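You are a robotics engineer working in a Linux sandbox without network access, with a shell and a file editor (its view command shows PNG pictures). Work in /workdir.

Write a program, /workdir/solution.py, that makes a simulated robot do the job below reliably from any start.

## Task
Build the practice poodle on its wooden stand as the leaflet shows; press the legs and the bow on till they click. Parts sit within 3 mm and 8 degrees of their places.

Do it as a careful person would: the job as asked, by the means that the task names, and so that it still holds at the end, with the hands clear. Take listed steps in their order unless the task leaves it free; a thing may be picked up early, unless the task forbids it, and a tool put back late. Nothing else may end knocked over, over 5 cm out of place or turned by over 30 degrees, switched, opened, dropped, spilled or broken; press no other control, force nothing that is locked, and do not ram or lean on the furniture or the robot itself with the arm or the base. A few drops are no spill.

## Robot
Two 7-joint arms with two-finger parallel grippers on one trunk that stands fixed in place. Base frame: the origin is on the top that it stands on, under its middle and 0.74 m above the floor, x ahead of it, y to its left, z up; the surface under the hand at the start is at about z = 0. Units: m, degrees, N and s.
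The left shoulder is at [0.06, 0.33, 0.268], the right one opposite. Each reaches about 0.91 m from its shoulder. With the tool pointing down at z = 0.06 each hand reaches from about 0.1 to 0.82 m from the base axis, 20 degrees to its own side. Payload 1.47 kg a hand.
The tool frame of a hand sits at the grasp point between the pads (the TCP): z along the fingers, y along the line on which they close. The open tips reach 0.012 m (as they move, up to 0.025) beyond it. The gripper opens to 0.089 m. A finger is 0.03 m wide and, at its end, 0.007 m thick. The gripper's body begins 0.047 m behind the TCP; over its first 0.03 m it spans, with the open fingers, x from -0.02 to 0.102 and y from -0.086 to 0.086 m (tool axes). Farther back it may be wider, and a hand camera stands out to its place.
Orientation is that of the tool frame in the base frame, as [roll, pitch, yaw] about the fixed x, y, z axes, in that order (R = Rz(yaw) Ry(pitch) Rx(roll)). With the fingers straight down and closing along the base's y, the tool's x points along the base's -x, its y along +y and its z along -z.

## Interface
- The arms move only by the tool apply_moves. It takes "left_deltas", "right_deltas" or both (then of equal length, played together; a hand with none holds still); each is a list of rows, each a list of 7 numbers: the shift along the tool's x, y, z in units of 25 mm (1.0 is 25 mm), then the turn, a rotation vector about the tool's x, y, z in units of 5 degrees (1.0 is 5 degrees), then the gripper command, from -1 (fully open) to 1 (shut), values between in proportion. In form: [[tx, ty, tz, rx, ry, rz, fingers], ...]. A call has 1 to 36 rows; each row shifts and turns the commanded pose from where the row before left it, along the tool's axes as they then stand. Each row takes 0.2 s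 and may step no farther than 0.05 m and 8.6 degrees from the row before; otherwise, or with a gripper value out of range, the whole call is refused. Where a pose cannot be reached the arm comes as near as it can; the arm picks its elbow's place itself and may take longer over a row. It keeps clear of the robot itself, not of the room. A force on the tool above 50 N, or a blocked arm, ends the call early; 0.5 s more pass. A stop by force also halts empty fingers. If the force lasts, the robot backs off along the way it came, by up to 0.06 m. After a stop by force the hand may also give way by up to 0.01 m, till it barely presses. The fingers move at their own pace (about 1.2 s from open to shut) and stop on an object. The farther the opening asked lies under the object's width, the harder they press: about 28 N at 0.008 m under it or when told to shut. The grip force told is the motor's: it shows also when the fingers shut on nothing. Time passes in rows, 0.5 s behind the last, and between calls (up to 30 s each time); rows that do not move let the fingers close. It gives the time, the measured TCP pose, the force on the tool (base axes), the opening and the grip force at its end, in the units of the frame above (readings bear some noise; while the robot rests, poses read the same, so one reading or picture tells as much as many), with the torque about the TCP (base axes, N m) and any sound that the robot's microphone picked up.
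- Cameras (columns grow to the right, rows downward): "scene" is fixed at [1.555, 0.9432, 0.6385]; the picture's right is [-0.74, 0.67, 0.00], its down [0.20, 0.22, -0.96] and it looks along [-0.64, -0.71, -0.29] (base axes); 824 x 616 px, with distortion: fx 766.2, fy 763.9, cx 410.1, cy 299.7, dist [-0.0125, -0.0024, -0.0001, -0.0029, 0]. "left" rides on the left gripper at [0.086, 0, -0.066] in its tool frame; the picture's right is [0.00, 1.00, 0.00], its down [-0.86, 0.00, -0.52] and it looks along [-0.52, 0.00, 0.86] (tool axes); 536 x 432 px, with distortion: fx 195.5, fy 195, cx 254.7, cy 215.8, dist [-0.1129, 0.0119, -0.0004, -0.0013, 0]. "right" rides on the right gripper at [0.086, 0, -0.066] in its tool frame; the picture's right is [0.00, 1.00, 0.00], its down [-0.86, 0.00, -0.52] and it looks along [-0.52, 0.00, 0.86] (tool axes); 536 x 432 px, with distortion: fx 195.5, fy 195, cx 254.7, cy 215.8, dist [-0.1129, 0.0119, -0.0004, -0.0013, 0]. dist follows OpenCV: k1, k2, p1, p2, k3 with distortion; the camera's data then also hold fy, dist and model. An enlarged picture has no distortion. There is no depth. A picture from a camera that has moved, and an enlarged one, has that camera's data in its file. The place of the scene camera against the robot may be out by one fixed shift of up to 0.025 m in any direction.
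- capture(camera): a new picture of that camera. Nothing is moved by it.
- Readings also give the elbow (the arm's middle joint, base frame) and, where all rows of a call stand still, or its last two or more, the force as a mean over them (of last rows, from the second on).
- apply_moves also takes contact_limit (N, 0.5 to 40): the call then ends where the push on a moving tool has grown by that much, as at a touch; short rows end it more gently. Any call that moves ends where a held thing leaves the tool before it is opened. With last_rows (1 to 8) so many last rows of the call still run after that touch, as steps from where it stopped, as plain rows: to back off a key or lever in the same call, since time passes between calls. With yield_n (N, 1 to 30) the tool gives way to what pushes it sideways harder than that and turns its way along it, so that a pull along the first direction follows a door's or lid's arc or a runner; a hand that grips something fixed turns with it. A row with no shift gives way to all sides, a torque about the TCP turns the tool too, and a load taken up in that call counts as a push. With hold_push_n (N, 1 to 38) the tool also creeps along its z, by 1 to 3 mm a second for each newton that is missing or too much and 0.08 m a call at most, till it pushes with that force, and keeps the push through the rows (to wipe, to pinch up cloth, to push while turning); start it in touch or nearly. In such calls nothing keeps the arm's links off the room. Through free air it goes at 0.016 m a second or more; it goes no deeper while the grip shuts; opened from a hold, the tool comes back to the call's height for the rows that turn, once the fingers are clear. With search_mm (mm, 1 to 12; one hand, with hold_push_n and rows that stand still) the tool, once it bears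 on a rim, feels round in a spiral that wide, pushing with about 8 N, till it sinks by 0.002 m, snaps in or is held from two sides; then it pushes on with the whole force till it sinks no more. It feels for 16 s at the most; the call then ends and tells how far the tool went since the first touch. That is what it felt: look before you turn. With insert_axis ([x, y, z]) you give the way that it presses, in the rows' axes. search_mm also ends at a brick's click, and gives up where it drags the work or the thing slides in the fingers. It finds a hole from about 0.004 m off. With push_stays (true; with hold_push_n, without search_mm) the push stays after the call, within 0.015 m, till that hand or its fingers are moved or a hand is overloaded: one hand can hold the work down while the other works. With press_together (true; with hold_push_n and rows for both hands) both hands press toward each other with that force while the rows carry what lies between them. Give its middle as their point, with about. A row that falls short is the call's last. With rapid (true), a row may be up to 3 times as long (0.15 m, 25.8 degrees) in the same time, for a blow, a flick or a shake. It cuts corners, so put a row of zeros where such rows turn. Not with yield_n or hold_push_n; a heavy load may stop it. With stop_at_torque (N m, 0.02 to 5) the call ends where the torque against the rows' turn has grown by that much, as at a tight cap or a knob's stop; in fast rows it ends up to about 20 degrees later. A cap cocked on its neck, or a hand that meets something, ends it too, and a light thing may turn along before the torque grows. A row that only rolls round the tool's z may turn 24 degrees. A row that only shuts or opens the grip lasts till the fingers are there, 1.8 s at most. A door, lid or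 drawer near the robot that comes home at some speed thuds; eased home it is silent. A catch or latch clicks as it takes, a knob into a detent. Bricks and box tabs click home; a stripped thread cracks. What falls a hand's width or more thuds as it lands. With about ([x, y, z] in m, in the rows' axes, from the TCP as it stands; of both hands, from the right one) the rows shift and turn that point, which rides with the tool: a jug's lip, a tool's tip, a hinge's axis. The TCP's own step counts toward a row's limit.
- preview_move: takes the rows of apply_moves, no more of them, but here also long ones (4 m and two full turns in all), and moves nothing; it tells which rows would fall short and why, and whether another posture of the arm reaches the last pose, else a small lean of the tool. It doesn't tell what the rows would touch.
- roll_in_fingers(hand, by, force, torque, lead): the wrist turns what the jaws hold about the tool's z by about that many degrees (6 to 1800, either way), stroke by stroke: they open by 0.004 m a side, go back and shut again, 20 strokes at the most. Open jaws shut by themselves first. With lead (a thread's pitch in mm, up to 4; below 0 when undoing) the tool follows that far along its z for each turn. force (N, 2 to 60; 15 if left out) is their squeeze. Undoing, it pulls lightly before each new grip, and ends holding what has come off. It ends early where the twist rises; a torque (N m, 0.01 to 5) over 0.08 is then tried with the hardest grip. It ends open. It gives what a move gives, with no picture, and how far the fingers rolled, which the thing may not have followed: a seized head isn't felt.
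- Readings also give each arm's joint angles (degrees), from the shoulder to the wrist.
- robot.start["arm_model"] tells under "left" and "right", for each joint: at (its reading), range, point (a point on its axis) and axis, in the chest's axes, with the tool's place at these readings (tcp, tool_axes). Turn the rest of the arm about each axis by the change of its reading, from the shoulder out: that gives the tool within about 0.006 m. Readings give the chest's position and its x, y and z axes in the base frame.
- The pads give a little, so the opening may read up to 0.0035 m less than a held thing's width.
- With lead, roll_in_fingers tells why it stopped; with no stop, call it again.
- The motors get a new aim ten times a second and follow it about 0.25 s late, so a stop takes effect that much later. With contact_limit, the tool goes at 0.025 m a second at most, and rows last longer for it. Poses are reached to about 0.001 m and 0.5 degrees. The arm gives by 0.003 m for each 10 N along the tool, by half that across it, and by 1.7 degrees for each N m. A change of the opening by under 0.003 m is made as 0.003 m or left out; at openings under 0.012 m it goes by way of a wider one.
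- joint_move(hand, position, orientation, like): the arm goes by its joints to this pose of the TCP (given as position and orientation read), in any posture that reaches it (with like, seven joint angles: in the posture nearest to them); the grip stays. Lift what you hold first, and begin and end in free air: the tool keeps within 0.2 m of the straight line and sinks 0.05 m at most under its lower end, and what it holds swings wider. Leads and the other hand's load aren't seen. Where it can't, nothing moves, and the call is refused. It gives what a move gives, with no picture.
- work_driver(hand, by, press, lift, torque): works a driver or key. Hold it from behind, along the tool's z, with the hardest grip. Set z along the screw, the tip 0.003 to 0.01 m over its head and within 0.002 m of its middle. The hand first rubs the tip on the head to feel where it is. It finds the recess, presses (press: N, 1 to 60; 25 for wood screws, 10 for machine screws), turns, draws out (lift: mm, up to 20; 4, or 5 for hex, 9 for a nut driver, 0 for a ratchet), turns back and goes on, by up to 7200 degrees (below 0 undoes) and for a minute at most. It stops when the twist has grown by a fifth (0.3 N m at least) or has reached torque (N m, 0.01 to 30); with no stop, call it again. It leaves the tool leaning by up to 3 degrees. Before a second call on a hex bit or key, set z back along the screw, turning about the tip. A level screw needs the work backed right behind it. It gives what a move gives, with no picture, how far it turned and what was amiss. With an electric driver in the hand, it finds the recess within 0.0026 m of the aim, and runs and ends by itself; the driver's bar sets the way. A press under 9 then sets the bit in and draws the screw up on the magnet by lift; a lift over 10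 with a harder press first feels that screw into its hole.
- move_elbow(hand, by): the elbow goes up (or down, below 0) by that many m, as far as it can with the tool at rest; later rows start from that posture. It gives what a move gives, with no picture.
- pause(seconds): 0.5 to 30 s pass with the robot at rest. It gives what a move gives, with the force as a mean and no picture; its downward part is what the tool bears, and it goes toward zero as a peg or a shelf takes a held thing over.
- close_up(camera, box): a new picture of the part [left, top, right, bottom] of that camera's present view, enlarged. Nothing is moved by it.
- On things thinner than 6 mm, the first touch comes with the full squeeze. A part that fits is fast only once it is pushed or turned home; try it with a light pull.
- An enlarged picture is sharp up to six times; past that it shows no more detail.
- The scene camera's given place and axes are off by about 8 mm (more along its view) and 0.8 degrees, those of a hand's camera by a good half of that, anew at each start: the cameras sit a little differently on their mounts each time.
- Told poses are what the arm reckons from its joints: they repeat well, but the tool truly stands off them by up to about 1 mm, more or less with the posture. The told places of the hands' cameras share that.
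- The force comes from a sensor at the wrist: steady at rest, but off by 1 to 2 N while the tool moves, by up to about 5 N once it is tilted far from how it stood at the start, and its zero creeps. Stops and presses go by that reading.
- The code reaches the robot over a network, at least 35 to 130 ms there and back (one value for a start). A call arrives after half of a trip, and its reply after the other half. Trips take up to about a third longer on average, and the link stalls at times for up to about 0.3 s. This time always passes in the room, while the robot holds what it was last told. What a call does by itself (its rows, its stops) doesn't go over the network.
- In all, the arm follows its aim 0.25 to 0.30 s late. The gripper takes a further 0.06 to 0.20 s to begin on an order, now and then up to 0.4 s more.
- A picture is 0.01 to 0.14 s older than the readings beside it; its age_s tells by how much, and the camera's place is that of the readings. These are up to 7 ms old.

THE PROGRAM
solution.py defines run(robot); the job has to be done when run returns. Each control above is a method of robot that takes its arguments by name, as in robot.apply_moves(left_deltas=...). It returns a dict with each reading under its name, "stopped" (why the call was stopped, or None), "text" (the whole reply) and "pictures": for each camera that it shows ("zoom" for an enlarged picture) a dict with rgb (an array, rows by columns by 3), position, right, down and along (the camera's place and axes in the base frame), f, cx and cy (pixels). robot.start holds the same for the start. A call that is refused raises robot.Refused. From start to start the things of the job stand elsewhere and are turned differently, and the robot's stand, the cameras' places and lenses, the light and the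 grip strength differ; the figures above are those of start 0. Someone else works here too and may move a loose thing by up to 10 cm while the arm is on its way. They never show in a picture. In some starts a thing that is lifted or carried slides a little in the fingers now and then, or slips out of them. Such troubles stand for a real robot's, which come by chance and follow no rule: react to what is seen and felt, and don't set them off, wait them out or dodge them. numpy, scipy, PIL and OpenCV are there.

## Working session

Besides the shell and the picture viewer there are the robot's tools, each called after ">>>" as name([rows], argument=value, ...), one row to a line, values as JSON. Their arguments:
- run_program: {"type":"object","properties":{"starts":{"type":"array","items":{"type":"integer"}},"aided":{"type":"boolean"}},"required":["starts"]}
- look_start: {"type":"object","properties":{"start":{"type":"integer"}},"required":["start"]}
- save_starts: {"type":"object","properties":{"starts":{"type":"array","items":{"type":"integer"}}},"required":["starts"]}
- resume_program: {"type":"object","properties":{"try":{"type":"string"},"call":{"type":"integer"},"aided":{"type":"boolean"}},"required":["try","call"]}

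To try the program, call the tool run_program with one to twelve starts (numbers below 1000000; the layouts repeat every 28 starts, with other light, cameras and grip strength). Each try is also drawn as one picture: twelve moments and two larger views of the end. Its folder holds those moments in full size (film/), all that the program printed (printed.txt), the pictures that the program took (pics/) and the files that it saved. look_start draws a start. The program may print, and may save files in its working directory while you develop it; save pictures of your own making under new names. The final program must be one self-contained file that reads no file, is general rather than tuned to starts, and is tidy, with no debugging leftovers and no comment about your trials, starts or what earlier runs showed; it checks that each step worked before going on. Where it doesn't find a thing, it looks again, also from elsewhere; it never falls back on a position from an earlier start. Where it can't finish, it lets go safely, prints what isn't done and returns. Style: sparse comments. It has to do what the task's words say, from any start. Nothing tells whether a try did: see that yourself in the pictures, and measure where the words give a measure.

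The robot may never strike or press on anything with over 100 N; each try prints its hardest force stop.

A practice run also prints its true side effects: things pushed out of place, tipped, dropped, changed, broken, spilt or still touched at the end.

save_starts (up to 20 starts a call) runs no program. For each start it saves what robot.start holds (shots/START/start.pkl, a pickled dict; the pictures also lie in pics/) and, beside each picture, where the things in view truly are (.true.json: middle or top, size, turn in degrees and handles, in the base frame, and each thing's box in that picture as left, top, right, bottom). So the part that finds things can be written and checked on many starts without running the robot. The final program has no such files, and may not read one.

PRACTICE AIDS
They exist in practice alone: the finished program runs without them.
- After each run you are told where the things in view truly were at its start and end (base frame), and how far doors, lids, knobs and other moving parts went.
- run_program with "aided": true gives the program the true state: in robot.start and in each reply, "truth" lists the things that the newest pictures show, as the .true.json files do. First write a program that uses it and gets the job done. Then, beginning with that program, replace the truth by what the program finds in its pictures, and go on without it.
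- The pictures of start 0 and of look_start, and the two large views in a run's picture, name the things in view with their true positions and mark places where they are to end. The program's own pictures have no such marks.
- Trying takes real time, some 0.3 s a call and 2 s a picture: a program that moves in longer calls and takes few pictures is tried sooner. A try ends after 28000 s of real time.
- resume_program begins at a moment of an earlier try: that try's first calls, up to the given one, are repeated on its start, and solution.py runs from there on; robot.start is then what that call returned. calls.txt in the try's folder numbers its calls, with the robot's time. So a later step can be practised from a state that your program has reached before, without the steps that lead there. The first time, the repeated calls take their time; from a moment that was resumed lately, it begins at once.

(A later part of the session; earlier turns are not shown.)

```bash
cd /workdir && wc -l src/*.py && cat src/a_base.py src/b_shapes.py
```

```text
   64 src/a_base.py
  233 src/b_shapes.py
  294 src/c_vision.py
  218 src/d_arm.py
  117 src/e_plan.py
  294 src/f_bench.py
  259 src/g_build.py
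   12 src/z_run.py
 1491 total
"""Builds the practice poodle on its stand, in the order of the leaflet.

Lengths are in millimetres and angles in degrees; the robot's metres are converted where they come in or go out.
"""
from contextlib import suppress
from dataclasses import dataclass, field, replace
from functools import cached_property, lru_cache
from itertools import permutations, product

import cv2
import numpy as np
from scipy.optimize import least_squares
from scipy.spatial import ConvexHull, KDTree
from scipy.spatial.distance import cdist
from scipy.spatial.transform import Rotation

UP = np.array([0.0, 0.0, 1.0])


class Failed(Exception):
    """A step did not work out."""


def turn(axis, degrees):
    return cv2.Rodrigues(np.eye(3)["xyz".index(axis)] * np.radians(degrees))[0]


def toward(degrees):
    return turn("z", degrees)[:, 0]


def bearing(v):
    return float(np.degrees(np.arctan2(v[1], v[0])))


def wrap(degrees):
    return (degrees + 180) % 360 - 180


def apart(a, b):
    return float(np.hypot(a[0] - b[0], a[1] - b[1]))


def unit(v):
    return v / max(np.linalg.norm(v), 1e-9)


def at_height(p, z):
    return np.array([p[0], p[1], z], float)


def rotvec(R):
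    return Rotation.from_matrix(R).as_rotvec(degrees=True)


def rotation(vector):
    return cv2.Rodrigues(np.radians(np.asarray(vector, float)))[0]


def tool_axes(heading, lean=0.0):
    """Fingers down with the camera toward heading; a positive lean lifts the camera."""
    return turn("z", heading) @ np.diag([1.0, -1.0, -1.0]) @ turn("y", lean)


# ---------------------------------------------------------------- shapes

@dataclass
class Piece:
    """A convex piece of a shape. A flat face shows only from the side given by facing."""
    points: np.ndarray
    coloured: bool = True
    facing: int = 0


def circles(profile, x=0.0, y=0.0):
    a = np.linspace(0, 2 * np.pi, 32, endpoint=False)
    return np.vstack([np.c_[x + r * np.cos(a), y + r * np.sin(a), np.full(32, h)] for r, h in profile])


def lump(*profile, x=0.0, y=0.0, coloured=True):
    return [Piece(circles(profile, x, y), coloured)]


def face(r, h, x=0.0, y=0.0, coloured=False, facing=1):
    return [Piece(circles([(r, h)], x, y), coloured, facing)]


def block(half_x, half_y, low, high, x=0.0, coloured=False):
    corners = [(x + i * half_x, j * half_y, h) for i in (-1, 1) for j in (-1, 1) for h in (low, high)]
    return [Piece(np.array(corners, float), coloured)]


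def pin(r, low, top, x=0.0, y=0.0):
    return (lump((r, low), (r, top - 1.2), x=x, y=y, coloured=False)
            + lump((r, top - 1.2), (r - 1.2, top), x=x, y=y, coloured=False) + face(r - 1.2, top, x, y))


def barrel(h, *profile, coloured):
    return [Piece(circles(profile)[:, [2, 0, 1]] + h * UP, coloured)]


def wing(side):
    outline = [(5, 5.6, 5), (5, 10.6, 5), (20, 0.8, 6.3), (18, 19.3, 6.3), (23.5, 10, 6.3)]
    return [Piece(np.array([(s * t, side * y, h) for y, h, t in outline for s in (-1, 1)], float))]


LEG_PLACES = [(48, 20), (-48, 20), (48, -20), (-48, -20)]
HIP_PLACES = [(-38.2, 15.5), (-38.2, -15.5)]
EAR_PLACES = [(0, 34), (0, -34)]
TAIL_X, NECK_X = -71.3, 52.0
ARM_BASE = [(81 if z < 140 else 70, z) for z in range(0, 341, 12)]
TRAY_FLOOR, TRAY_RIM = 4.0, 14.0
TRAY_PEGS = {"left": [(-20, -15, 14), (-20, -70, 14), (-100, -58, 14), (-100, -62, 14)],
             "right": [(-20, 85, 14), *((110, y, 18) for y in (-80, -25, 30, 85))]}

STAND = block(100, 60, 0, 18, coloured=True) + sum((pin(4, 18, 38, x, y) for x, y in LEG_PLACES), [])
LEG_TOP = face(8, 84, coloured=True) + pin(4, 85, 97)
LEG = lump((12.5, 0), (13.5, 5), (13.2, 10), (11, 15.5)) + lump((8, 15.5), (8, 84)) + LEG_TOP
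TAIL_TOP = face(6.3, 42, coloured=True) + pin(3, 42, 55)
TAIL = lump((6.5, 0), (6.5, 41)) + TAIL_TOP
HIP_PINS = [face(10.5, 63, x, y) + pin(3, 63, 74, x, y) for x, y in HIP_PLACES]
TAIL_PIN = face(7, 61, TAIL_X) + pin(3, 61, 76, TAIL_X)
NECK_TOP = face(10, 104, NECK_X) + block(6, 4, 105, 119, NECK_X) + block(4.8, 2.8, 120, 120, NECK_X)
TORSO = (sum((lump((8, 0), (9.5, 10), (9.5, 25), x=x, y=y, coloured=False) for x, y in LEG_PLACES), [])
         + barrel(38, (8, -77), (19, -67), (24, -45), (21, -10), coloured=False)
         + barrel(38, (24, -10), (29, 10), (30, 45), (22, 70), (8, 79), coloured=True))
BODY = (TORSO + sum(HIP_PINS, TAIL_PIN) + face(16, 69, NECK_X)
        + lump((10, 69), (10, 104), x=NECK_X, coloured=False) + NECK_TOP)
EAR_PINS = [pin(3, 4, 22, x, y) for x, y in EAR_PLACES]
HEAD_PIN = pin(3, 40, 73)
HEAD = (sum(EAR_PINS, block(4, 38.5, 0, 4)) + barrel(17, (11.5, 15), (10, 33), (7.3, 49), coloured=False)
        + barrel(17, (4.8, 49), (4.8, 52), (2, 54), coloured=False)
        + lump((15, 1), (21, 9), (22.8, 20), (21, 31), (14, 40)) + face(13, 40) + HEAD_PIN)
ANKLE = lump((14.3, 0), (18.1, 5), (19.1, 13.5), (18, 22), (14.1, 27)) + face(8.7, 26.5)
BALL = lump((8.5, 0), (15.7, 4), (18.6, 12.6), (18.5, 19), (14.8, 28), (7.5, 32))
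ROSETTE = lump((11, 0), (15.3, 2.5), (15.6, 10), (12.1, 17), (6.5, 20))
RUFF = lump((21.5, 0), (28.7, 5.4), (29.8, 11.5), (28.2, 17.6), (21.6, 23)) + face(19, 23) + face(10.6, 22.5)
TOPKNOT = lump((16.5, 0), (23.7, 5.4), (24.5, 11), (23, 16.6), (16.7, 22)) + face(14, 22) + face(3.5, 21.5)
COLLAR = lump((16.5, 0), (16.5, 10.5)) + face(12, 11, coloured=True) + face(10.5, 9.5)
EAR = lump((9, 0), (12.5, 5), (13.1, 13), (12.6, 23), (9.6, 35), (6.2, 41))
BOW = (lump((6.7, 0), (6.7, 14), (5, 16)) + wing(1) + wing(-1) + face(3.3, 0, facing=-1))


def skin(corners, spacing):
    """Points spread over the convex hull of the corners."""
    a, b, c = corners[ConvexHull(corners, qhull_options="QJ").simplices].transpose(1, 0, 2)
    areas = np.linalg.norm(np.cross(b - a, c - a), axis=1) / 2
    random = np.random.default_rng(0)
    picked = random.choice(len(areas), int(6 * areas.sum() / spacing ** 2) + 1, p=areas / areas.sum())
    u, v, w = random.dirichlet([1, 1, 1], len(picked)).T[..., None]
    points = np.vstack([corners, u * a[picked] + v * b[picked] + w * c[picked]])
    return points[np.unique(np.floor(points / spacing), axis=0, return_index=True)[1]]


@dataclass(eq=False)
class Kind:
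    """A kind of part. Its sharpest feature is mark; foot gives the radii of its underside and of the hole there.

    It is put on held across width at one of the heights in grips; spare gives more heights and widths to shift it by.
    """
    name: str
    shape: list
    colour: str
    mark: list = None
    side: str = "right"
    width: float = 0.0
    grips: tuple = ()
    round: bool = True
    reversible: bool = False
    grain: float = 1.25
    foot: tuple = ()
    spare: tuple = ()

    @cached_property
    def points(self):
        return np.vstack([skin(piece.points, 3.0) for piece in self.shape])

    @cached_property
    def height(self):
        return max(piece.points[:, 2].max() for piece in self.shape)

    @cached_property
    def radius(self):
        return float(np.hypot(*self.points[:, :2].T).max())

    @cached_property
    def size(self):
        return max(self.radius, self.height / 2)

    @cached_property
    def rest(self):
        """How the part is turned when it rests on a flat surface."""
        return turn("y", 90 * (self.name == "bow"))


KINDS = {kind.name: kind for kind in (
    Kind("stand", STAND, "wood", round=False),
    Kind("leg", LEG, "tan", LEG_TOP, "right", 16, (56,), foot=(12.5, 5), spare=((36, 16), (74, 16), (8, 27))),
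    Kind("ankle pompom", ANKLE, "pink", ANKLE[-1:], "right", 34, (17, 13.5), reversible=True),
    Kind("body", BODY, "fur", sum(HIP_PINS, TAIL_PIN) + NECK_TOP, "right", 56, (34,), round=False, grain=3),
    Kind("hip rosette", ROSETTE, "fur", None, "right", 27, (9,), foot=(11, 4)),
    Kind("tail", TAIL, "tan", TAIL_TOP, "right", 13, (28,), foot=(6.5, 4), spare=((14, 13),)),
    Kind("tail pompom", BALL, "pink", None, "right", 33, (13, 17), foot=(8.5, 4)),
    Kind("neck ruff", RUFF, "fur", RUFF[-1:], "left", 55, (10, 17), reversible=True),
    Kind("collar", COLLAR, "blue", COLLAR, "left", 33, (8.5, 5.5), reversible=True),
    Kind("head", HEAD, "fur", sum(EAR_PINS, pin(3, 62, 73)), "left", 6, (50, 60), round=False, grain=2,
         spare=((22, 42),)),
    Kind("ear", EAR, "pink", None, "left", 22, (14, 22), foot=(7.5, 4)),
    Kind("topknot", TOPKNOT, "fur", TOPKNOT[-1:], "left", 45, (10, 17), reversible=True),
    Kind("bow", BOW, "red", BOW, "left", 47, (10,), round=False, grain=1.5),
)}


@dataclass
class Step:
    """Where a part goes, in the stand's frame (x toward the head), and the peg that it goes over."""
    kind: Kind
    seat: tuple
    peg: list
    clicks: bool = False

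    @property
    def top(self):
        return max(piece.points[:, 2].max() for piece in self.peg)


def shifted(shape, *offset):
    return [replace(piece, points=piece.points + offset) for piece in shape]


STEPS = [
    *(Step(KINDS["leg"], (x, y, 18), pin(4, 18, 38, x, y), clicks=True) for x, y in LEG_PLACES),
    *(Step(KINDS["ankle pompom"], (x, y, 34), shifted(LEG_TOP, x, y, 18)) for x, y in LEG_PLACES),
    Step(KINDS["body"], (0, 0, 103), sum((shifted(LEG_TOP, x, y, 18) for x, y in LEG_PLACES if x < 0), [])),
    *(Step(KINDS["hip rosette"], (x, y, 166), shifted(peg, 0, 0, 103)) for (x, y), peg in zip(HIP_PLACES, HIP_PINS)),
    Step(KINDS["tail"], (TAIL_X, 0, 164), shifted(TAIL_PIN, 0, 0, 103)),
    Step(KINDS["tail pompom"], (TAIL_X, 0, 206), shifted(TAIL_TOP, TAIL_X, 0, 164)),
    Step(KINDS["neck ruff"], (NECK_X, 0, 172), shifted(NECK_TOP, 0, 0, 103)),
    Step(KINDS["collar"], (NECK_X, 0, 195), shifted(NECK_TOP, 0, 0, 103)),
    Step(KINDS["head"], (NECK_X, 0, 208), shifted(NECK_TOP, 0, 0, 103)),
    *(Step(KINDS["ear"], (NECK_X, y, 212), shifted(peg, NECK_X, 0, 208)) for (_, y), peg in zip(EAR_PLACES, EAR_PINS)),
    Step(KINDS["topknot"], (NECK_X, 0, 248), shifted(HEAD_PIN, NECK_X, 0, 208)),
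    Step(KINDS["bow"], (NECK_X, 0, 270), face(4, 270, NECK_X) + pin(3, 268, 281, NECK_X), clicks=True),
]


@dataclass(eq=False)
class Thing:
    """A part with the pose of its own frame: the origin in the middle of its underside, z along its hole."""
    kind: Kind
    p: np.ndarray
    R: np.ndarray = field(default_factory=lambda: np.eye(3))
    score: float = 0.0

    def point(self, x, y, h):
        return self.p + self.R @ [x, y, h]

    @property
    def middle(self):
        return self.point(0, 0, self.kind.height / 2)

    @property
    def yaw(self):
        return bearing(self.R[:, 0])

    @property
    def points(self):
        return self.p + self.kind.points @ self.R.T

    @property
    def upward(self):
        """Where the side points that is on top when the part rests."""
        return self.R @ self.kind.rest[2]

    @property
    def tilt(self):
        return float(np.degrees(np.arccos(np.clip(self.upward[2], -1, 1))))

    def righted(self, tilt=0.0):
        """The part turned back toward the way it rests, till so much tilt is left."""
        return self.turned(toward(bearing(self.upward) - 90) * (self.tilt - tilt))

    def lowered(self, floor):
        return replace(self, p=self.p + (floor - self.points[:, 2].min()) * UP)

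    def twins(self):
        """The poses in which the part is as good as in this one."""
        if not self.kind.round:
            return [replace(self, R=self.R @ turn("z", yaw)) for yaw in (0, 180)[:1 + (self.kind.name == "bow")]]
        poses = [self, self.turned(180 * self.R[:, 0])] if self.kind.reversible and self.tilt > 45 else [self]
        return [replace(t, R=t.R @ turn("z", bearing(t.R[2]) + yaw)) for t in poses for yaw in range(0, 360, 15)]

    def turned(self, vector):
        R = rotation(vector)
        return replace(self, p=self.middle + R @ (self.p - self.middle), R=R @ self.R)
```

```bash
cd /workdir && cat src/c_vision.py
```

```text
# ---------------------------------------------------------------- seeing

INKS = [tuple(255 * ((code >> bit) & 1) for bit in range(4)) for code in (1, 2, 4, 8, 3, 12, 5, 10, 6, 9)]


def blur(image, sigma):
    return cv2.GaussianBlur(image, (0, 0), sigma)


def above(value, level, softness):
    return np.clip((value - level) / (2 * softness) + 0.5, 0, 1)


def gradients(image):
    gx, gy = (cv2.Sobel(image, cv2.CV_32F, i, 1 - i, scale=0.125) for i in (1, 0))
    ones = np.ones((1, 1 if image.ndim == 2 else image.shape[2]), np.float32)
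    return [cv2.transform(m, ones) for m in (gx * gx, gx * gy, gy * gy)]


def edges(image, noise):
    """Edge directions as doubled angles, of about unit length on any clear edge whatever its contrast."""
    xx, xy, yy = gradients(blur(image, 1.0))
    scale = (np.sqrt(xx + yy) + 1e-6) * (1.5 * np.sqrt(blur(xx + yy, 2.5)) + noise)
    return np.dstack([(xx - yy) / scale, 2 * xy / scale])


def off_line(points, a, b):
    """How near the points come to the line through a and b."""
    return np.linalg.norm(np.cross(points - a, unit(b - a)), axis=1).min()


def summit(a, b, c):
    return float(np.clip(0.5 * (a - c) / min(a - 2 * b + c, -1e-9), -1, 1))


class View:
    """A picture without distortion, with the camera's pose put right by mount and its colours by white."""

    def __init__(self, picture, mount, white):
        self.rgb, self.white = picture["rgb"], white
        self.f, self.centre = picture["f"], np.array([picture["cx"], picture["cy"]])
        u, _, vt = np.linalg.svd(np.array([picture["right"], picture["down"], picture["along"]]).T)
        self.told = np.array(picture["position"]) * 1000, u @ vt
        self.layers = {}
        self.remount(mount)

    def remount(self, mount):
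        position, axes = self.told
        self.eye, self.axes = position + axes @ mount[:3], axes @ rotation(mount[3:])

    def pixel(self, points):
        q = (points - self.eye) @ self.axes
        return q[..., :2] / np.maximum(q[..., 2:], 1.0) * self.f + self.centre

    def shows(self, point, margin=0):
        uv = self.pixel(point)
        return bool((uv > margin).all() and (uv < np.array(self.rgb.shape[1::-1]) - margin).all())

    def hides(self, thing, point):
        """Whether the line of sight to the point goes through the thing."""
        return off_line(thing.points, self.eye, point) < 2

    def onto(self, points, z):
        rays = points - self.eye
        return self.eye + rays * (z - self.eye[2]) / np.minimum(rays[..., 2:], -1.0)

    @cached_property
    def tones(self):
        r, g, b = cv2.split(np.log(self.rgb.astype(np.float32) * np.float32(200 / self.white) + 8))
        return np.dstack([(r + g + b) / 3 - np.float32(np.log(208)), r - g, b - g])

    def colour(self, name):
        light, red, blue = cv2.split(blur(self.tones, 1.0))
        if name == "pink":
            return above(red, 0.2, 0.07) * above(blue - 0.25 * red, 0, 0.05)
        if name == "red":
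            return above(red, 0.5, 0.12) * above(0.25 * red - blue, 0, 0.05) * above(blue + 0.3 * red, 0, 0.05)
        if name == "blue":
            return above(blue, 0.28, 0.07) * above(-red, 0.2, 0.07)
        if name == "tray":
            return above(blue - red, 0.1, 0.05) * above(-light, 0.25, 0.1)
        if name == "wood":
            return above(red - blue, 0.03, 0.06) * above(-light, 0.25, 0.12)
        plain = above(red - blue, -0.1, 0.05) * (1 - self.colour("pink")) * above(-red, -0.5, 0.1)
        if name == "tan":
            return plain * above(red - blue, 0.04, 0.08)
        xx, xy, yy = (blur(t, 2.0) for t in gradients(blur(self.tones[..., 0], 0.8)))
        rough = np.sqrt(np.maximum(xx + yy - np.hypot(xx - yy, 2 * xy), 0) / 2)
        return plain * above(rough, 0.008, 0.004)

    def patch(self, layer, middle, half, grain):
        """The layer as it falls on the level plane through middle, 2 * half + 1 cells of grain mm wide."""
        spread = grain * self.f / max(float((middle - self.eye) @ self.axes[:, 2]), 1.0)
        sigma = round(min(0.4 * spread, 6.0) * 2) / 2 if spread > 1.5 else 0
        if (layer, sigma) not in self.layers:
            image = self.tones if layer == "tones" else self.colour(layer)
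            self.layers[layer, sigma] = blur(image, sigma) if sigma else image
        corner = middle - [half * grain, half * grain, 0] - self.eye
        lens = np.array([[self.f, 0, self.centre[0]], [0, self.f, self.centre[1]], [0, 0, 1]])
        warp = lens @ self.axes.T @ np.c_[[grain, 0, 0], [0, grain, 0], corner]
        border = cv2.BORDER_REPLICATE if layer == "tones" else cv2.BORDER_CONSTANT
        return cv2.warpPerspective(self.layers[layer, sigma], warp, (2 * half + 1,) * 2, borderMode=border,
                                   flags=cv2.INTER_LINEAR | cv2.WARP_INVERSE_MAP)

    def stencil(self, thing, shape, grain):
        """How the shape would look from here: its middle and half width, its edges, its coloured and whole area."""
        side = np.sign(thing.R[:, 2] @ (self.eye - thing.p))
        pieces = [piece for piece in shape if piece.facing in (0, side)]
        clouds = [thing.p + piece.points @ thing.R.T for piece in pieces]
        points = np.vstack(clouds)
        middle = (points.min(0) + points.max(0)) / 2
        half = min(int(np.abs(self.onto(points, middle[2]) - middle).max() / grain) + 8, 500)
        size = 2 * half + 1
        drawing, area = np.zeros((3 * size, 3 * size, 4), np.uint8), np.zeros((3 * size, 3 * size, 2), np.uint8)
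        for i, (piece, cloud) in enumerate(zip(pieces, clouds)):
            cells = (self.onto(cloud, middle[2]) - middle)[:, :2] / grain + half
            hull = cv2.convexHull(np.rint((3 * cells + 1) * 16).astype(np.int32))
            cv2.fillConvexPoly(drawing, hull, INKS[i % len(INKS)], shift=4)
            cv2.fillConvexPoly(area, hull, (255 * piece.coloured, 255), shift=4)
        drawing, area = (np.float32(cv2.resize(m, (size, size), interpolation=cv2.INTER_AREA)) for m in (drawing, area))
        return middle, half, edges(drawing, 3.0), *cv2.split(area / 255)

    def scores(self, thing, reach, grain, shape=None):
        middle, half, lines, area, whole = self.stencil(thing, shape or thing.kind.shape, grain)
        wide = half + int(np.ceil(reach / grain)) + 1
        seen = edges(self.patch("tones", middle, wide, grain) * np.float32([1, 1.5, 1.5]), 0.012)
        score = cv2.matchTemplate(seen, lines, cv2.TM_CCORR) / (lines ** 2).sum()
        if shape is None:
            around = np.maximum(blur(whole, 6.0) - blur(whole, 2.0), 0)
            mask = area / (area.sum() + 1e-6) - around / (around.sum() + 1e-6)
            tint = cv2.matchTemplate(self.patch(thing.kind.colour, middle, wide, grain), mask, cv2.TM_CCORR)
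            score = 0.6 * score + 0.4 * tint
        return score

    def match(self, thing, reach, grain, shape=None):
        """The thing slid level by up to reach to where it fits best; with shape, by those edges alone."""
        score = self.scores(thing, reach, grain, shape)
        _, best, _, (i, j) = cv2.minMaxLoc(score[1:-1, 1:-1])
        cells = [i + summit(*score[j + 1, i:i + 3]), j + summit(*score[j:j + 3, i + 1])]
        shift = (np.array(cells) + 1 - len(score) // 2) * grain
        return replace(thing, p=thing.p + [*shift, 0], score=best)

    def match_yaw(self, thing, step, grain, shape=None):
        """Climbs to the yaw that fits best."""
        def tried(degrees):
            return self.match(thing.turned(degrees * UP), 4 * grain, grain, shape)

        fits = {k: tried(k * step) for k in (-1, 0, 1)}
        for _ in range(8):
            best = max(fits, key=lambda k: fits[k].score)
            missing = {best - 1, best + 1} - set(fits)
            if not missing:
                return tried((best + summit(*(fits[best + k].score for k in (-1, 0, 1)))) * step)
            fits.update({k: tried(k * step) for k in missing})
        return best_of(fits.values())

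    def details(self, thing):
        """Above 0 if a round part's ends show as they should from here, below 0 if they don't."""
        kind, merit = thing.kind, 0.0
        top = thing.point(0, 0, kind.height)
        over, under = thing.R[:, 2] @ unit(self.eye - top), thing.R[:, 2] @ unit(thing.p - self.eye)
        if kind.foot and under > 0.3:
            rims = [piece for r in kind.foot for piece in face(r, 0, facing=0)]
            merit += under * (self.match(thing, 3, 0.4, rims).score - 0.25)
        if kind.colour == "tan" and self.shows(top):
            merit += self.match(thing, 3, 0.5, kind.mark).score - 0.35
        elif not kind.mark and over > 0.3:
            light = self.patch("tones", top, 20, 0.5)[..., 0]
            rough = np.abs(light - blur(light, 1.0))
            merit += over * (0.75 - min(rough[14:27, 14:27].mean() / (rough.mean() + 1e-6), 1))
        return merit

    def scan(self, model, centre, reach, grain, yaws=(0,), most=6):
        """The best places within reach of centre for a thing that lies like the model."""
        tall = np.ptp((model.kind.points @ model.R.T)[:, 2])
        tiles = int(np.ceil(reach * tall / (5 * grain * self.eye[2])))
        offsets = (np.arange(tiles) * 2 + 1 - tiles) * reach / tiles
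        peaks = []
        for dx, dy, yaw in product(offsets, offsets, yaws):
            guess = model.turned(yaw * UP)
            guess.p = guess.p + at_height(centre - guess.middle, 0) + [dx, dy, 0]
            score = self.scores(guess, reach / tiles, grain)
            for j, i in np.argwhere((score == cv2.dilate(score, np.ones((9, 9)))) & (score > 0.15)):
                shift = np.array([i - len(score) // 2, j - len(score) // 2, 0]) * grain
                peaks.append(replace(guess, p=guess.p + shift, score=float(score[j, i])))
        found = [self.match(peak, 4 * grain, grain) for peak in distinct(peaks, most)]
        if len(yaws) > 1:
            return distinct([self.match_yaw(thing, (yaws[1] - yaws[0]) / 3, grain) for thing in found], most)
        return distinct([self.match(thing, 2 * grain, grain) for thing in found], most)


def best_of(things):
    return max(things, key=lambda thing: thing.score)


def distinct(things, most):
    kept = []
    for thing in sorted(things, key=lambda t: -t.score):
        if len(kept) < most and all(apart(thing.middle, other.middle) > max(thing.kind.radius, 15) for other in kept):
            kept.append(thing)
    return kept


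def triangulate(views, thing, reach, grain):
    """The thing moved to where all the views agree that it is."""
    fits = [view.match(thing, reach, grain) for view in views]
    rays = [unit(fit.middle - view.eye) for view, fit in zip(views, fits)]
    across = [np.eye(3) - np.outer(ray, ray) for ray in rays]
    weighted = [max(fit.score, 0.05) ** 3 * a for a, fit in zip(across, fits)]
    middle = np.linalg.solve(sum(weighted), sum(a @ view.eye for a, view in zip(weighted, views)))
    misses = np.array([np.linalg.norm(a @ (middle - fit.middle)) for a, fit in zip(across, fits)])
    scores = [fit.score + 0.4 * view.details(fit) for view, fit in zip(views, fits)] - 0.03 * misses / grain
    return replace(thing, p=thing.p + middle - thing.middle, score=float(np.maximum(scores, 0).mean()))


def fit_pose(views, guess, floor):
    """The pose of a part near the guess, however it lies."""
    kind = guess.kind
    grain = float(np.clip(kind.size / 30, 0.6, 2))

    def climb(best, free):
        best = triangulate(views, best, 6 * grain, grain)
        for step in (10, 5, 2):
            for _ in range(4):
                axes = best.R.T[:2 if kind.round else 3] if free else UP[None]
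                tried = best_of(triangulate(views, best.turned(step * a), 4 * grain, grain) for a in (*axes, *-axes))
                if tried.score <= best.score:
                    break
                best = tried
        return best

    def search(turns, free, most):
        starts = [triangulate(views, guess.turned(rotvec(R @ guess.R.T)).lowered(floor), 30, 2 * grain) for R in turns]
        return best_of(climb(start, free) for start in sorted(starts, key=lambda start: -start.score)[:most])

    spins = [0] if kind.round else range(0, 360, 30)
    resting = search([turn("z", spin) @ kind.rest for spin in spins], False, 4)
    lies = [turn("z", side) @ turn("y", tilt) for tilt in np.linspace(0, 180, 9)[:5 if kind.reversible else 9]
            for side in np.linspace(0, 360, int(16 * np.sin(np.radians(tilt))) + 1, endpoint=False)]
    tumbled = search([lie @ turn("z", spin) for lie in lies for spin in spins], True, 10)
    dbg("fit", resting.score, resting.points[:, 2].min() - floor, tumbled.score)
    if resting.score > tumbled.score - 0.04 and abs(resting.points[:, 2].min() - floor) < 3:
        return resting.lowered(floor)
    return min(tumbled.twins(), key=lambda twin: twin.tilt)


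def table_white(view, centre):
    """The colour in which this camera shows the bare table."""
    grid = np.linspace(-200, 200, 60)
    uv = np.rint(view.pixel(centre + np.array(list(product(grid, grid, [0]))))).astype(int)
    uv = uv[((uv >= 0) & (uv < view.rgb.shape[1::-1])).all(1)]
    samples = blur(view.rgb, 1.0)[uv[:, 1], uv[:, 0]].astype(float)
    light = samples.sum(1)
    return np.median(samples[light >= np.percentile(light, 65)], axis=0)


@dataclass
class Tray:
    centre: np.ndarray
    axes: np.ndarray
    half: np.ndarray

    def inset(self, p):
        """How far p lies inside the tray's edge."""
        return (self.half - np.abs((p - self.centre) @ self.axes)[..., :2]).min(-1)

    @property
    def corners(self):
        return self.centre + np.array([(*(self.half * s), 0) for s in product((-1, 1), (-1, 1))]) @ self.axes.T


def find_trays(view, centre, reach, grain):
    half = int(reach / grain)
    mask = np.uint8(view.patch("tray", at_height(centre, TRAY_RIM - 1), half, grain) > 0.5)
    mask = cv2.morphologyEx(mask, cv2.MORPH_CLOSE, np.ones((3, 3)))
    solid = np.zeros_like(mask)
    cv2.drawContours(solid, cv2.findContours(mask, cv2.RETR_EXTERNAL, cv2.CHAIN_APPROX_SIMPLE)[0], -1, 1, -1)
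    disc = cv2.getStructuringElement(cv2.MORPH_ELLIPSE, (int(25 / grain) * 2 + 1,) * 2)
    trays = []
    for outline in cv2.findContours(cv2.morphologyEx(solid, cv2.MORPH_OPEN, disc), cv2.RETR_EXTERNAL,
                                    cv2.CHAIN_APPROX_NONE)[0]:
        middle, size, yaw = cv2.minAreaRect(outline)
        if 200 < min(size) * grain and max(size) * grain < 380:
            yaw = (yaw + 90 * (size[0] < size[1]) + 90) % 180 - 90
            edge = at_height(centre, 0) + np.c_[outline[:, 0] - half, np.zeros(len(outline))] * grain

            def tray(x):
                return Tray(at_height(x, 0), turn("z", x[2]), x[3:])

            guess = np.r_[centre[:2] + (np.array(middle) - half) * grain, yaw, np.sort(size)[::-1] * grain / 2]
            trays.append(tray(least_squares(lambda x: tray(x).inset(edge), guess, loss="cauchy", f_scale=3).x))
    return trays
```

```bash
cd /workdir && cat src/d_arm.py
```

```text
# ---------------------------------------------------------------- moving

OPEN = 89.0


def fingertip(opening):
    """How far the fingertips reach beyond the TCP at this opening."""
    return float(np.sqrt(55 ** 2 - (opening / 2 - 9) ** 2)) - 30


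def heading_of(R):
    return bearing(R[:, 1]) + 90


class Arm:
    def __init__(self, robot, side):
        start = robot.start
        self.robot, self.side = robot, side
        self.model = start["arm_model"][side]
        self.chest, self.chest_axes = np.array(start["chest position"]) * 1000, np.array(start["chest axes"]).T
        self.shoulder = self.chest + self.chest_axes @ self.model["point"][0] * 1000
        self.station = at_height(self.shoulder + [420, 0, 0], 420), tool_axes(0, 10)
        self.heard, self.obstacles, self.neighbour = "", np.zeros((0, 3)), np.zeros((0, 3))
        self.read(start)
        self.aim, self.opening = (self.p, self.R), OPEN
        self.mount, self.white = np.zeros(6), np.full(3, 200.0)
        picture = start["pictures"][side]
        self.lens = {key: picture[key] for key in ("f", "fy", "cx", "cy", "dist")}
        self.frame = np.array(picture["rgb"].shape[1::-1], float)
        view = View(picture, self.mount, self.white)
        self.camera, self.camera_axes = self.R.T @ (view.eye - self.p), self.R.T @ view.axes

    def read(self, reply):
        def reading(name):
            return np.array(reply[f"{self.side}_{name}"], float)

        self.p, self.width = reading("position") * 1000, float(reading("width")) * 1000
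        self.R = Rotation.from_euler("xyz", reading("orientation"), degrees=True).as_matrix()
        self.force, self.joints, self.stopped = reading("force"), reading("joint angles"), reply["stopped"]
        self.gripping = reading("grasp_force") > 2.5 and self.width > 2.5
        self.heard += str(reply.get("heard") or "")

    def forward(self, joints):
        R, t, axes, points = self.chest_axes, self.chest, [], []
        for axis, point, angle in zip(self.model["axis"], np.array(self.model["point"]) * 1000,
                                      joints - self.model["at"]):
            axes.append(R @ axis)
            points.append(R @ point + t)
            R = R @ rotation(np.array(axis) * angle)
            t = points[-1] - R @ point
        return R @ self.model["tcp"] * 1000 + t, R @ np.array(self.model["tool_axes"]).T, np.array(axes), points

    def links(self, joints):
        """Points along the upper arm, the forearm and the wrist."""
        tcp, R, axes, points = self.forward(joints)
        elbow = points[5] + axes[4] * (axes[4] @ (points[3] - points[5]))
        return np.linspace([points[0], elbow, tcp - 260 * R[:, 2]], [points[2], points[5], tcp - 50 * R[:, 2]], 12, axis=1)

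    def elbow_room(self, joints):
        """How far the forearm keeps from the obstacles."""
        return cdist(self.links(joints)[1], self.obstacles).min(initial=200) - 75

    def is_free(self, joints):
        """Whether the arm keeps off the table, the wall, its own shoulder, the other arm and the obstacles."""
        links = self.links(joints)
        _, y, z = np.min(self.forward(joints)[3], axis=0)
        return (z > 110 and y > -abs(self.shoulder[1]) - 110 and np.linalg.norm(links[1, -1] - self.shoulder) > 125
                and cdist(np.vstack(links), self.neighbour).min(initial=200) > 150 and self.elbow_room(joints) > 15)

    def posture(self, p, R):
        """Joint angles that reach the pose with the elbow up and room to spare, or None.

        Where the right upper arm leans back, it is tucked inward, away from the wall and what hangs there.
        """
        low, high = np.array(self.model["range"], float).T + np.outer([1, -1], [5, 5, 5, 3, 5, 5, 12])
        low[[1, 3]] = -55 if self.side == "right" else -80, 30
        joints = np.array([self.azimuth(p) * self.model["axis"][0][2], 10, 0, 90, 0, 80, 0], float)
        for _ in range(60):
            tcp, axes_now, axes, points = self.forward(joints)
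            tuck = np.clip((5 - joints[1]) / 20, 0, 1) * (self.side == "right")
            swivel = np.array([-tuck, 0, 1 - tuck, 0, 0, 0, 0])
            error = np.r_[p - tcp, 300 * np.radians(rotvec(R @ axes_now.T)), 20 * np.radians(20 * tuck - swivel @ joints)]
            if np.linalg.norm(error) < 0.5:
                return joints if self.is_free(joints) else None
            J = np.vstack([np.cross(axes, tcp - points).T, 300 * axes.T, 20 * swivel])
            step = np.degrees(np.linalg.solve(J.T @ J + 10 * np.eye(7), J.T @ error))
            joints = np.clip(wrap(joints + step * min(1, 20 / np.abs(step).max())), low, high)
        return None

    def reaches(self, R, *places):
        return all(self.posture(p, R) is not None for p in places)

    def azimuth(self, p):
        return bearing(p - self.shoulder)

    def row(self, shift=(0, 0, 0), twist=(0, 0, 0)):
        return [float(v) for v in (*np.divide(shift, 25), *np.divide(twist, 5), 1 - 2 * self.opening / OPEN)]

    def rows(self, p, R, step, ease):
        p0, R0 = self.aim
        twist = rotvec(R0.T @ R)
        count = int(np.ceil(max(np.linalg.norm(p - p0) / step, np.linalg.norm(twist) / 8, 0.1)))
        shares = np.r_[0.3, 0.65, np.ones(count - 1), 0.6, 0.25] if ease and count > 1 else np.ones(count)
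        rows = []
        for t in np.cumsum(shares) / shares.sum():
            here, axes = self.aim
            self.aim = p0 + t * (p - p0), R0 @ rotation(t * twist)
            rows.append(self.row(axes.T @ (self.aim[0] - here), rotvec(axes.T @ self.aim[1])))
        return rows

    def call(self, name, **arguments):
        try:
            return getattr(self.robot, name)(**arguments)
        except self.robot.Refused as refusal:
            raise Failed(f"{name} was refused: {refusal}") from refusal

    def play(self, rows, **options):
        """True if all rows ran."""
        for first in range(0, len(rows), 36):
            self.read(self.call("apply_moves", **{f"{self.side}_deltas": rows[first:first + 36]}, **options))
            if self.stopped:
                self.aim = self.p, self.R
                return False
        return True

    def move(self, *way, step=40):
        """Moves through free air along positions or (position, axes) pairs."""
        rows = []
        for stop in way:
            p, R = stop if isinstance(stop, tuple) else (stop, self.aim[1])
            rows += self.rows(p, R, step, ease=True)
        self.play(rows)
        self.check_arrival()

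    def feel(self, p, step, limit):
        """Moves toward p till something is touched; True if nothing was."""
        return self.play(self.rows(p, self.aim[1], step, ease=False), contact_limit=limit)

    def search(self):
        """Feels round for the hole under the held part, pushing straight down."""
        self.play([self.row()] * 3, hold_push_n=9, search_mm=6, insert_axis=(-self.R[2]).tolist())
        self.aim = self.p, self.R

    def press(self, forces):
        """Pushes straight down on what the hand touches, with each force in turn, till it clicks or gives way.

        The arm bends under the load, also sideways, so the aim is led to where no push to the side is left.
        """
        def tip():
            return self.p + self.R[:, 2] * fingertip(self.width)

        tcp, _, axes, points = self.forward(self.joints)
        levers = np.cross(axes, tcp - points) / 1000
        give = 1.8 * levers.T @ levers + 0.15 * np.outer(UP, UP)
        (start, R), zero, touch = self.aim, self.force - UP, tip()
        for force in forces:
            step = 0.7 * at_height(touch - tip(), 0) + give @ (self.force - zero - force * UP)
            ran = self.play(self.rows(self.aim[0] + step / max(np.linalg.norm(step) / 8, 1), R, 2.5, ease=False))
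            dbg("press", force, self.force - zero, tip() - touch, self.aim[0] - start)
            if not ran or "snap" in self.heard or tip()[2] < touch[2] - 5:
                break
        self.play(self.rows(start + tip() - touch, R, 8, ease=False))

    def swing(self, p, R):
        """Goes by the joints into the plain posture for the pose, in stages if it can't be done in one."""
        joints = self.posture(p, R)
        if joints is None:
            raise Failed(f"out of the {self.side} arm's reach")
        try:
            self.joint_move(p, R, joints)
        except Failed:
            for between in np.linspace(self.joints, joints, 5)[1:-1]:
                self.joint_move(*self.forward(between)[:2], between)
                self.check_arrival()
            self.joint_move(p, R, joints)
        self.check_arrival()

    def joint_move(self, p, R, joints):
        roll, yaw = np.arctan2(R[2, 1], R[2, 2]), np.arctan2(R[1, 0], R[0, 0])
        if abs(R[2, 0]) > 1 - 1e-9:
            roll, yaw = 0.0, np.arctan2(-R[0, 1], R[1, 1])
        orientation = np.degrees([roll, -np.arcsin(np.clip(R[2, 0], -1, 1)), yaw])
        self.read(self.call("joint_move", hand=self.side, position=(p / 1000).tolist(),
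                            orientation=orientation.tolist(), like=joints.tolist()))
        self.aim = p, R

    def check_arrival(self):
        if self.stopped or np.linalg.norm(self.p - self.aim[0]) > 6:
            self.aim = self.p, self.R
            raise Failed(self.stopped or f"the {self.side} arm fell short")

    def grip(self, opening):
        self.opening = float(np.clip(opening, 0, OPEN))
        self.play([self.row()])

    def would_see(self, spot, p, R):
        """Whether the spot is in the camera's view from this pose, and not behind the gripper's body."""
        x, _, z = R.T @ (spot - p) - self.camera
        return -6 < np.degrees(np.arctan2(-x, z)) < 65

    def look(self, target=None, radius=0.0):
        """An enlarged picture of all within radius of the target, or the whole view."""
        low, high = np.zeros(2), self.frame
        if target is not None:
            points = target + circles([(radius, 0), (0.7 * radius, 0.4 * radius), (0.7 * radius, -0.4 * radius)])
            eye = self.camera + self.camera_axes @ self.mount[:3]
            q = ((points - self.p) @ self.R - eye) @ self.camera_axes @ rotation(self.mount[3:])
            flat = q[:, :2] / np.maximum(q[:, 2:], 1.0)
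            r2 = np.minimum((flat ** 2).sum(1, keepdims=True), 4.0)
            flat *= 1 + self.lens["dist"][0] * r2 + self.lens["dist"][1] * r2 ** 2
            uv = np.clip(flat * [self.lens["f"], self.lens["fy"]] + [self.lens["cx"], self.lens["cy"]], 0, self.frame)
            size = self.frame * max((np.ptp(uv, axis=0) / self.frame).max(), 1 / 6)
            low = np.clip((uv.min(0) + uv.max(0) - size) / 2, 0, self.frame - size)
            high = np.minimum(low + size, self.frame)
        reply = self.call("close_up", camera=self.side, box=[*low.tolist(), *high.tolist()])
        return View(reply["pictures"]["zoom"], self.mount, self.white)
```

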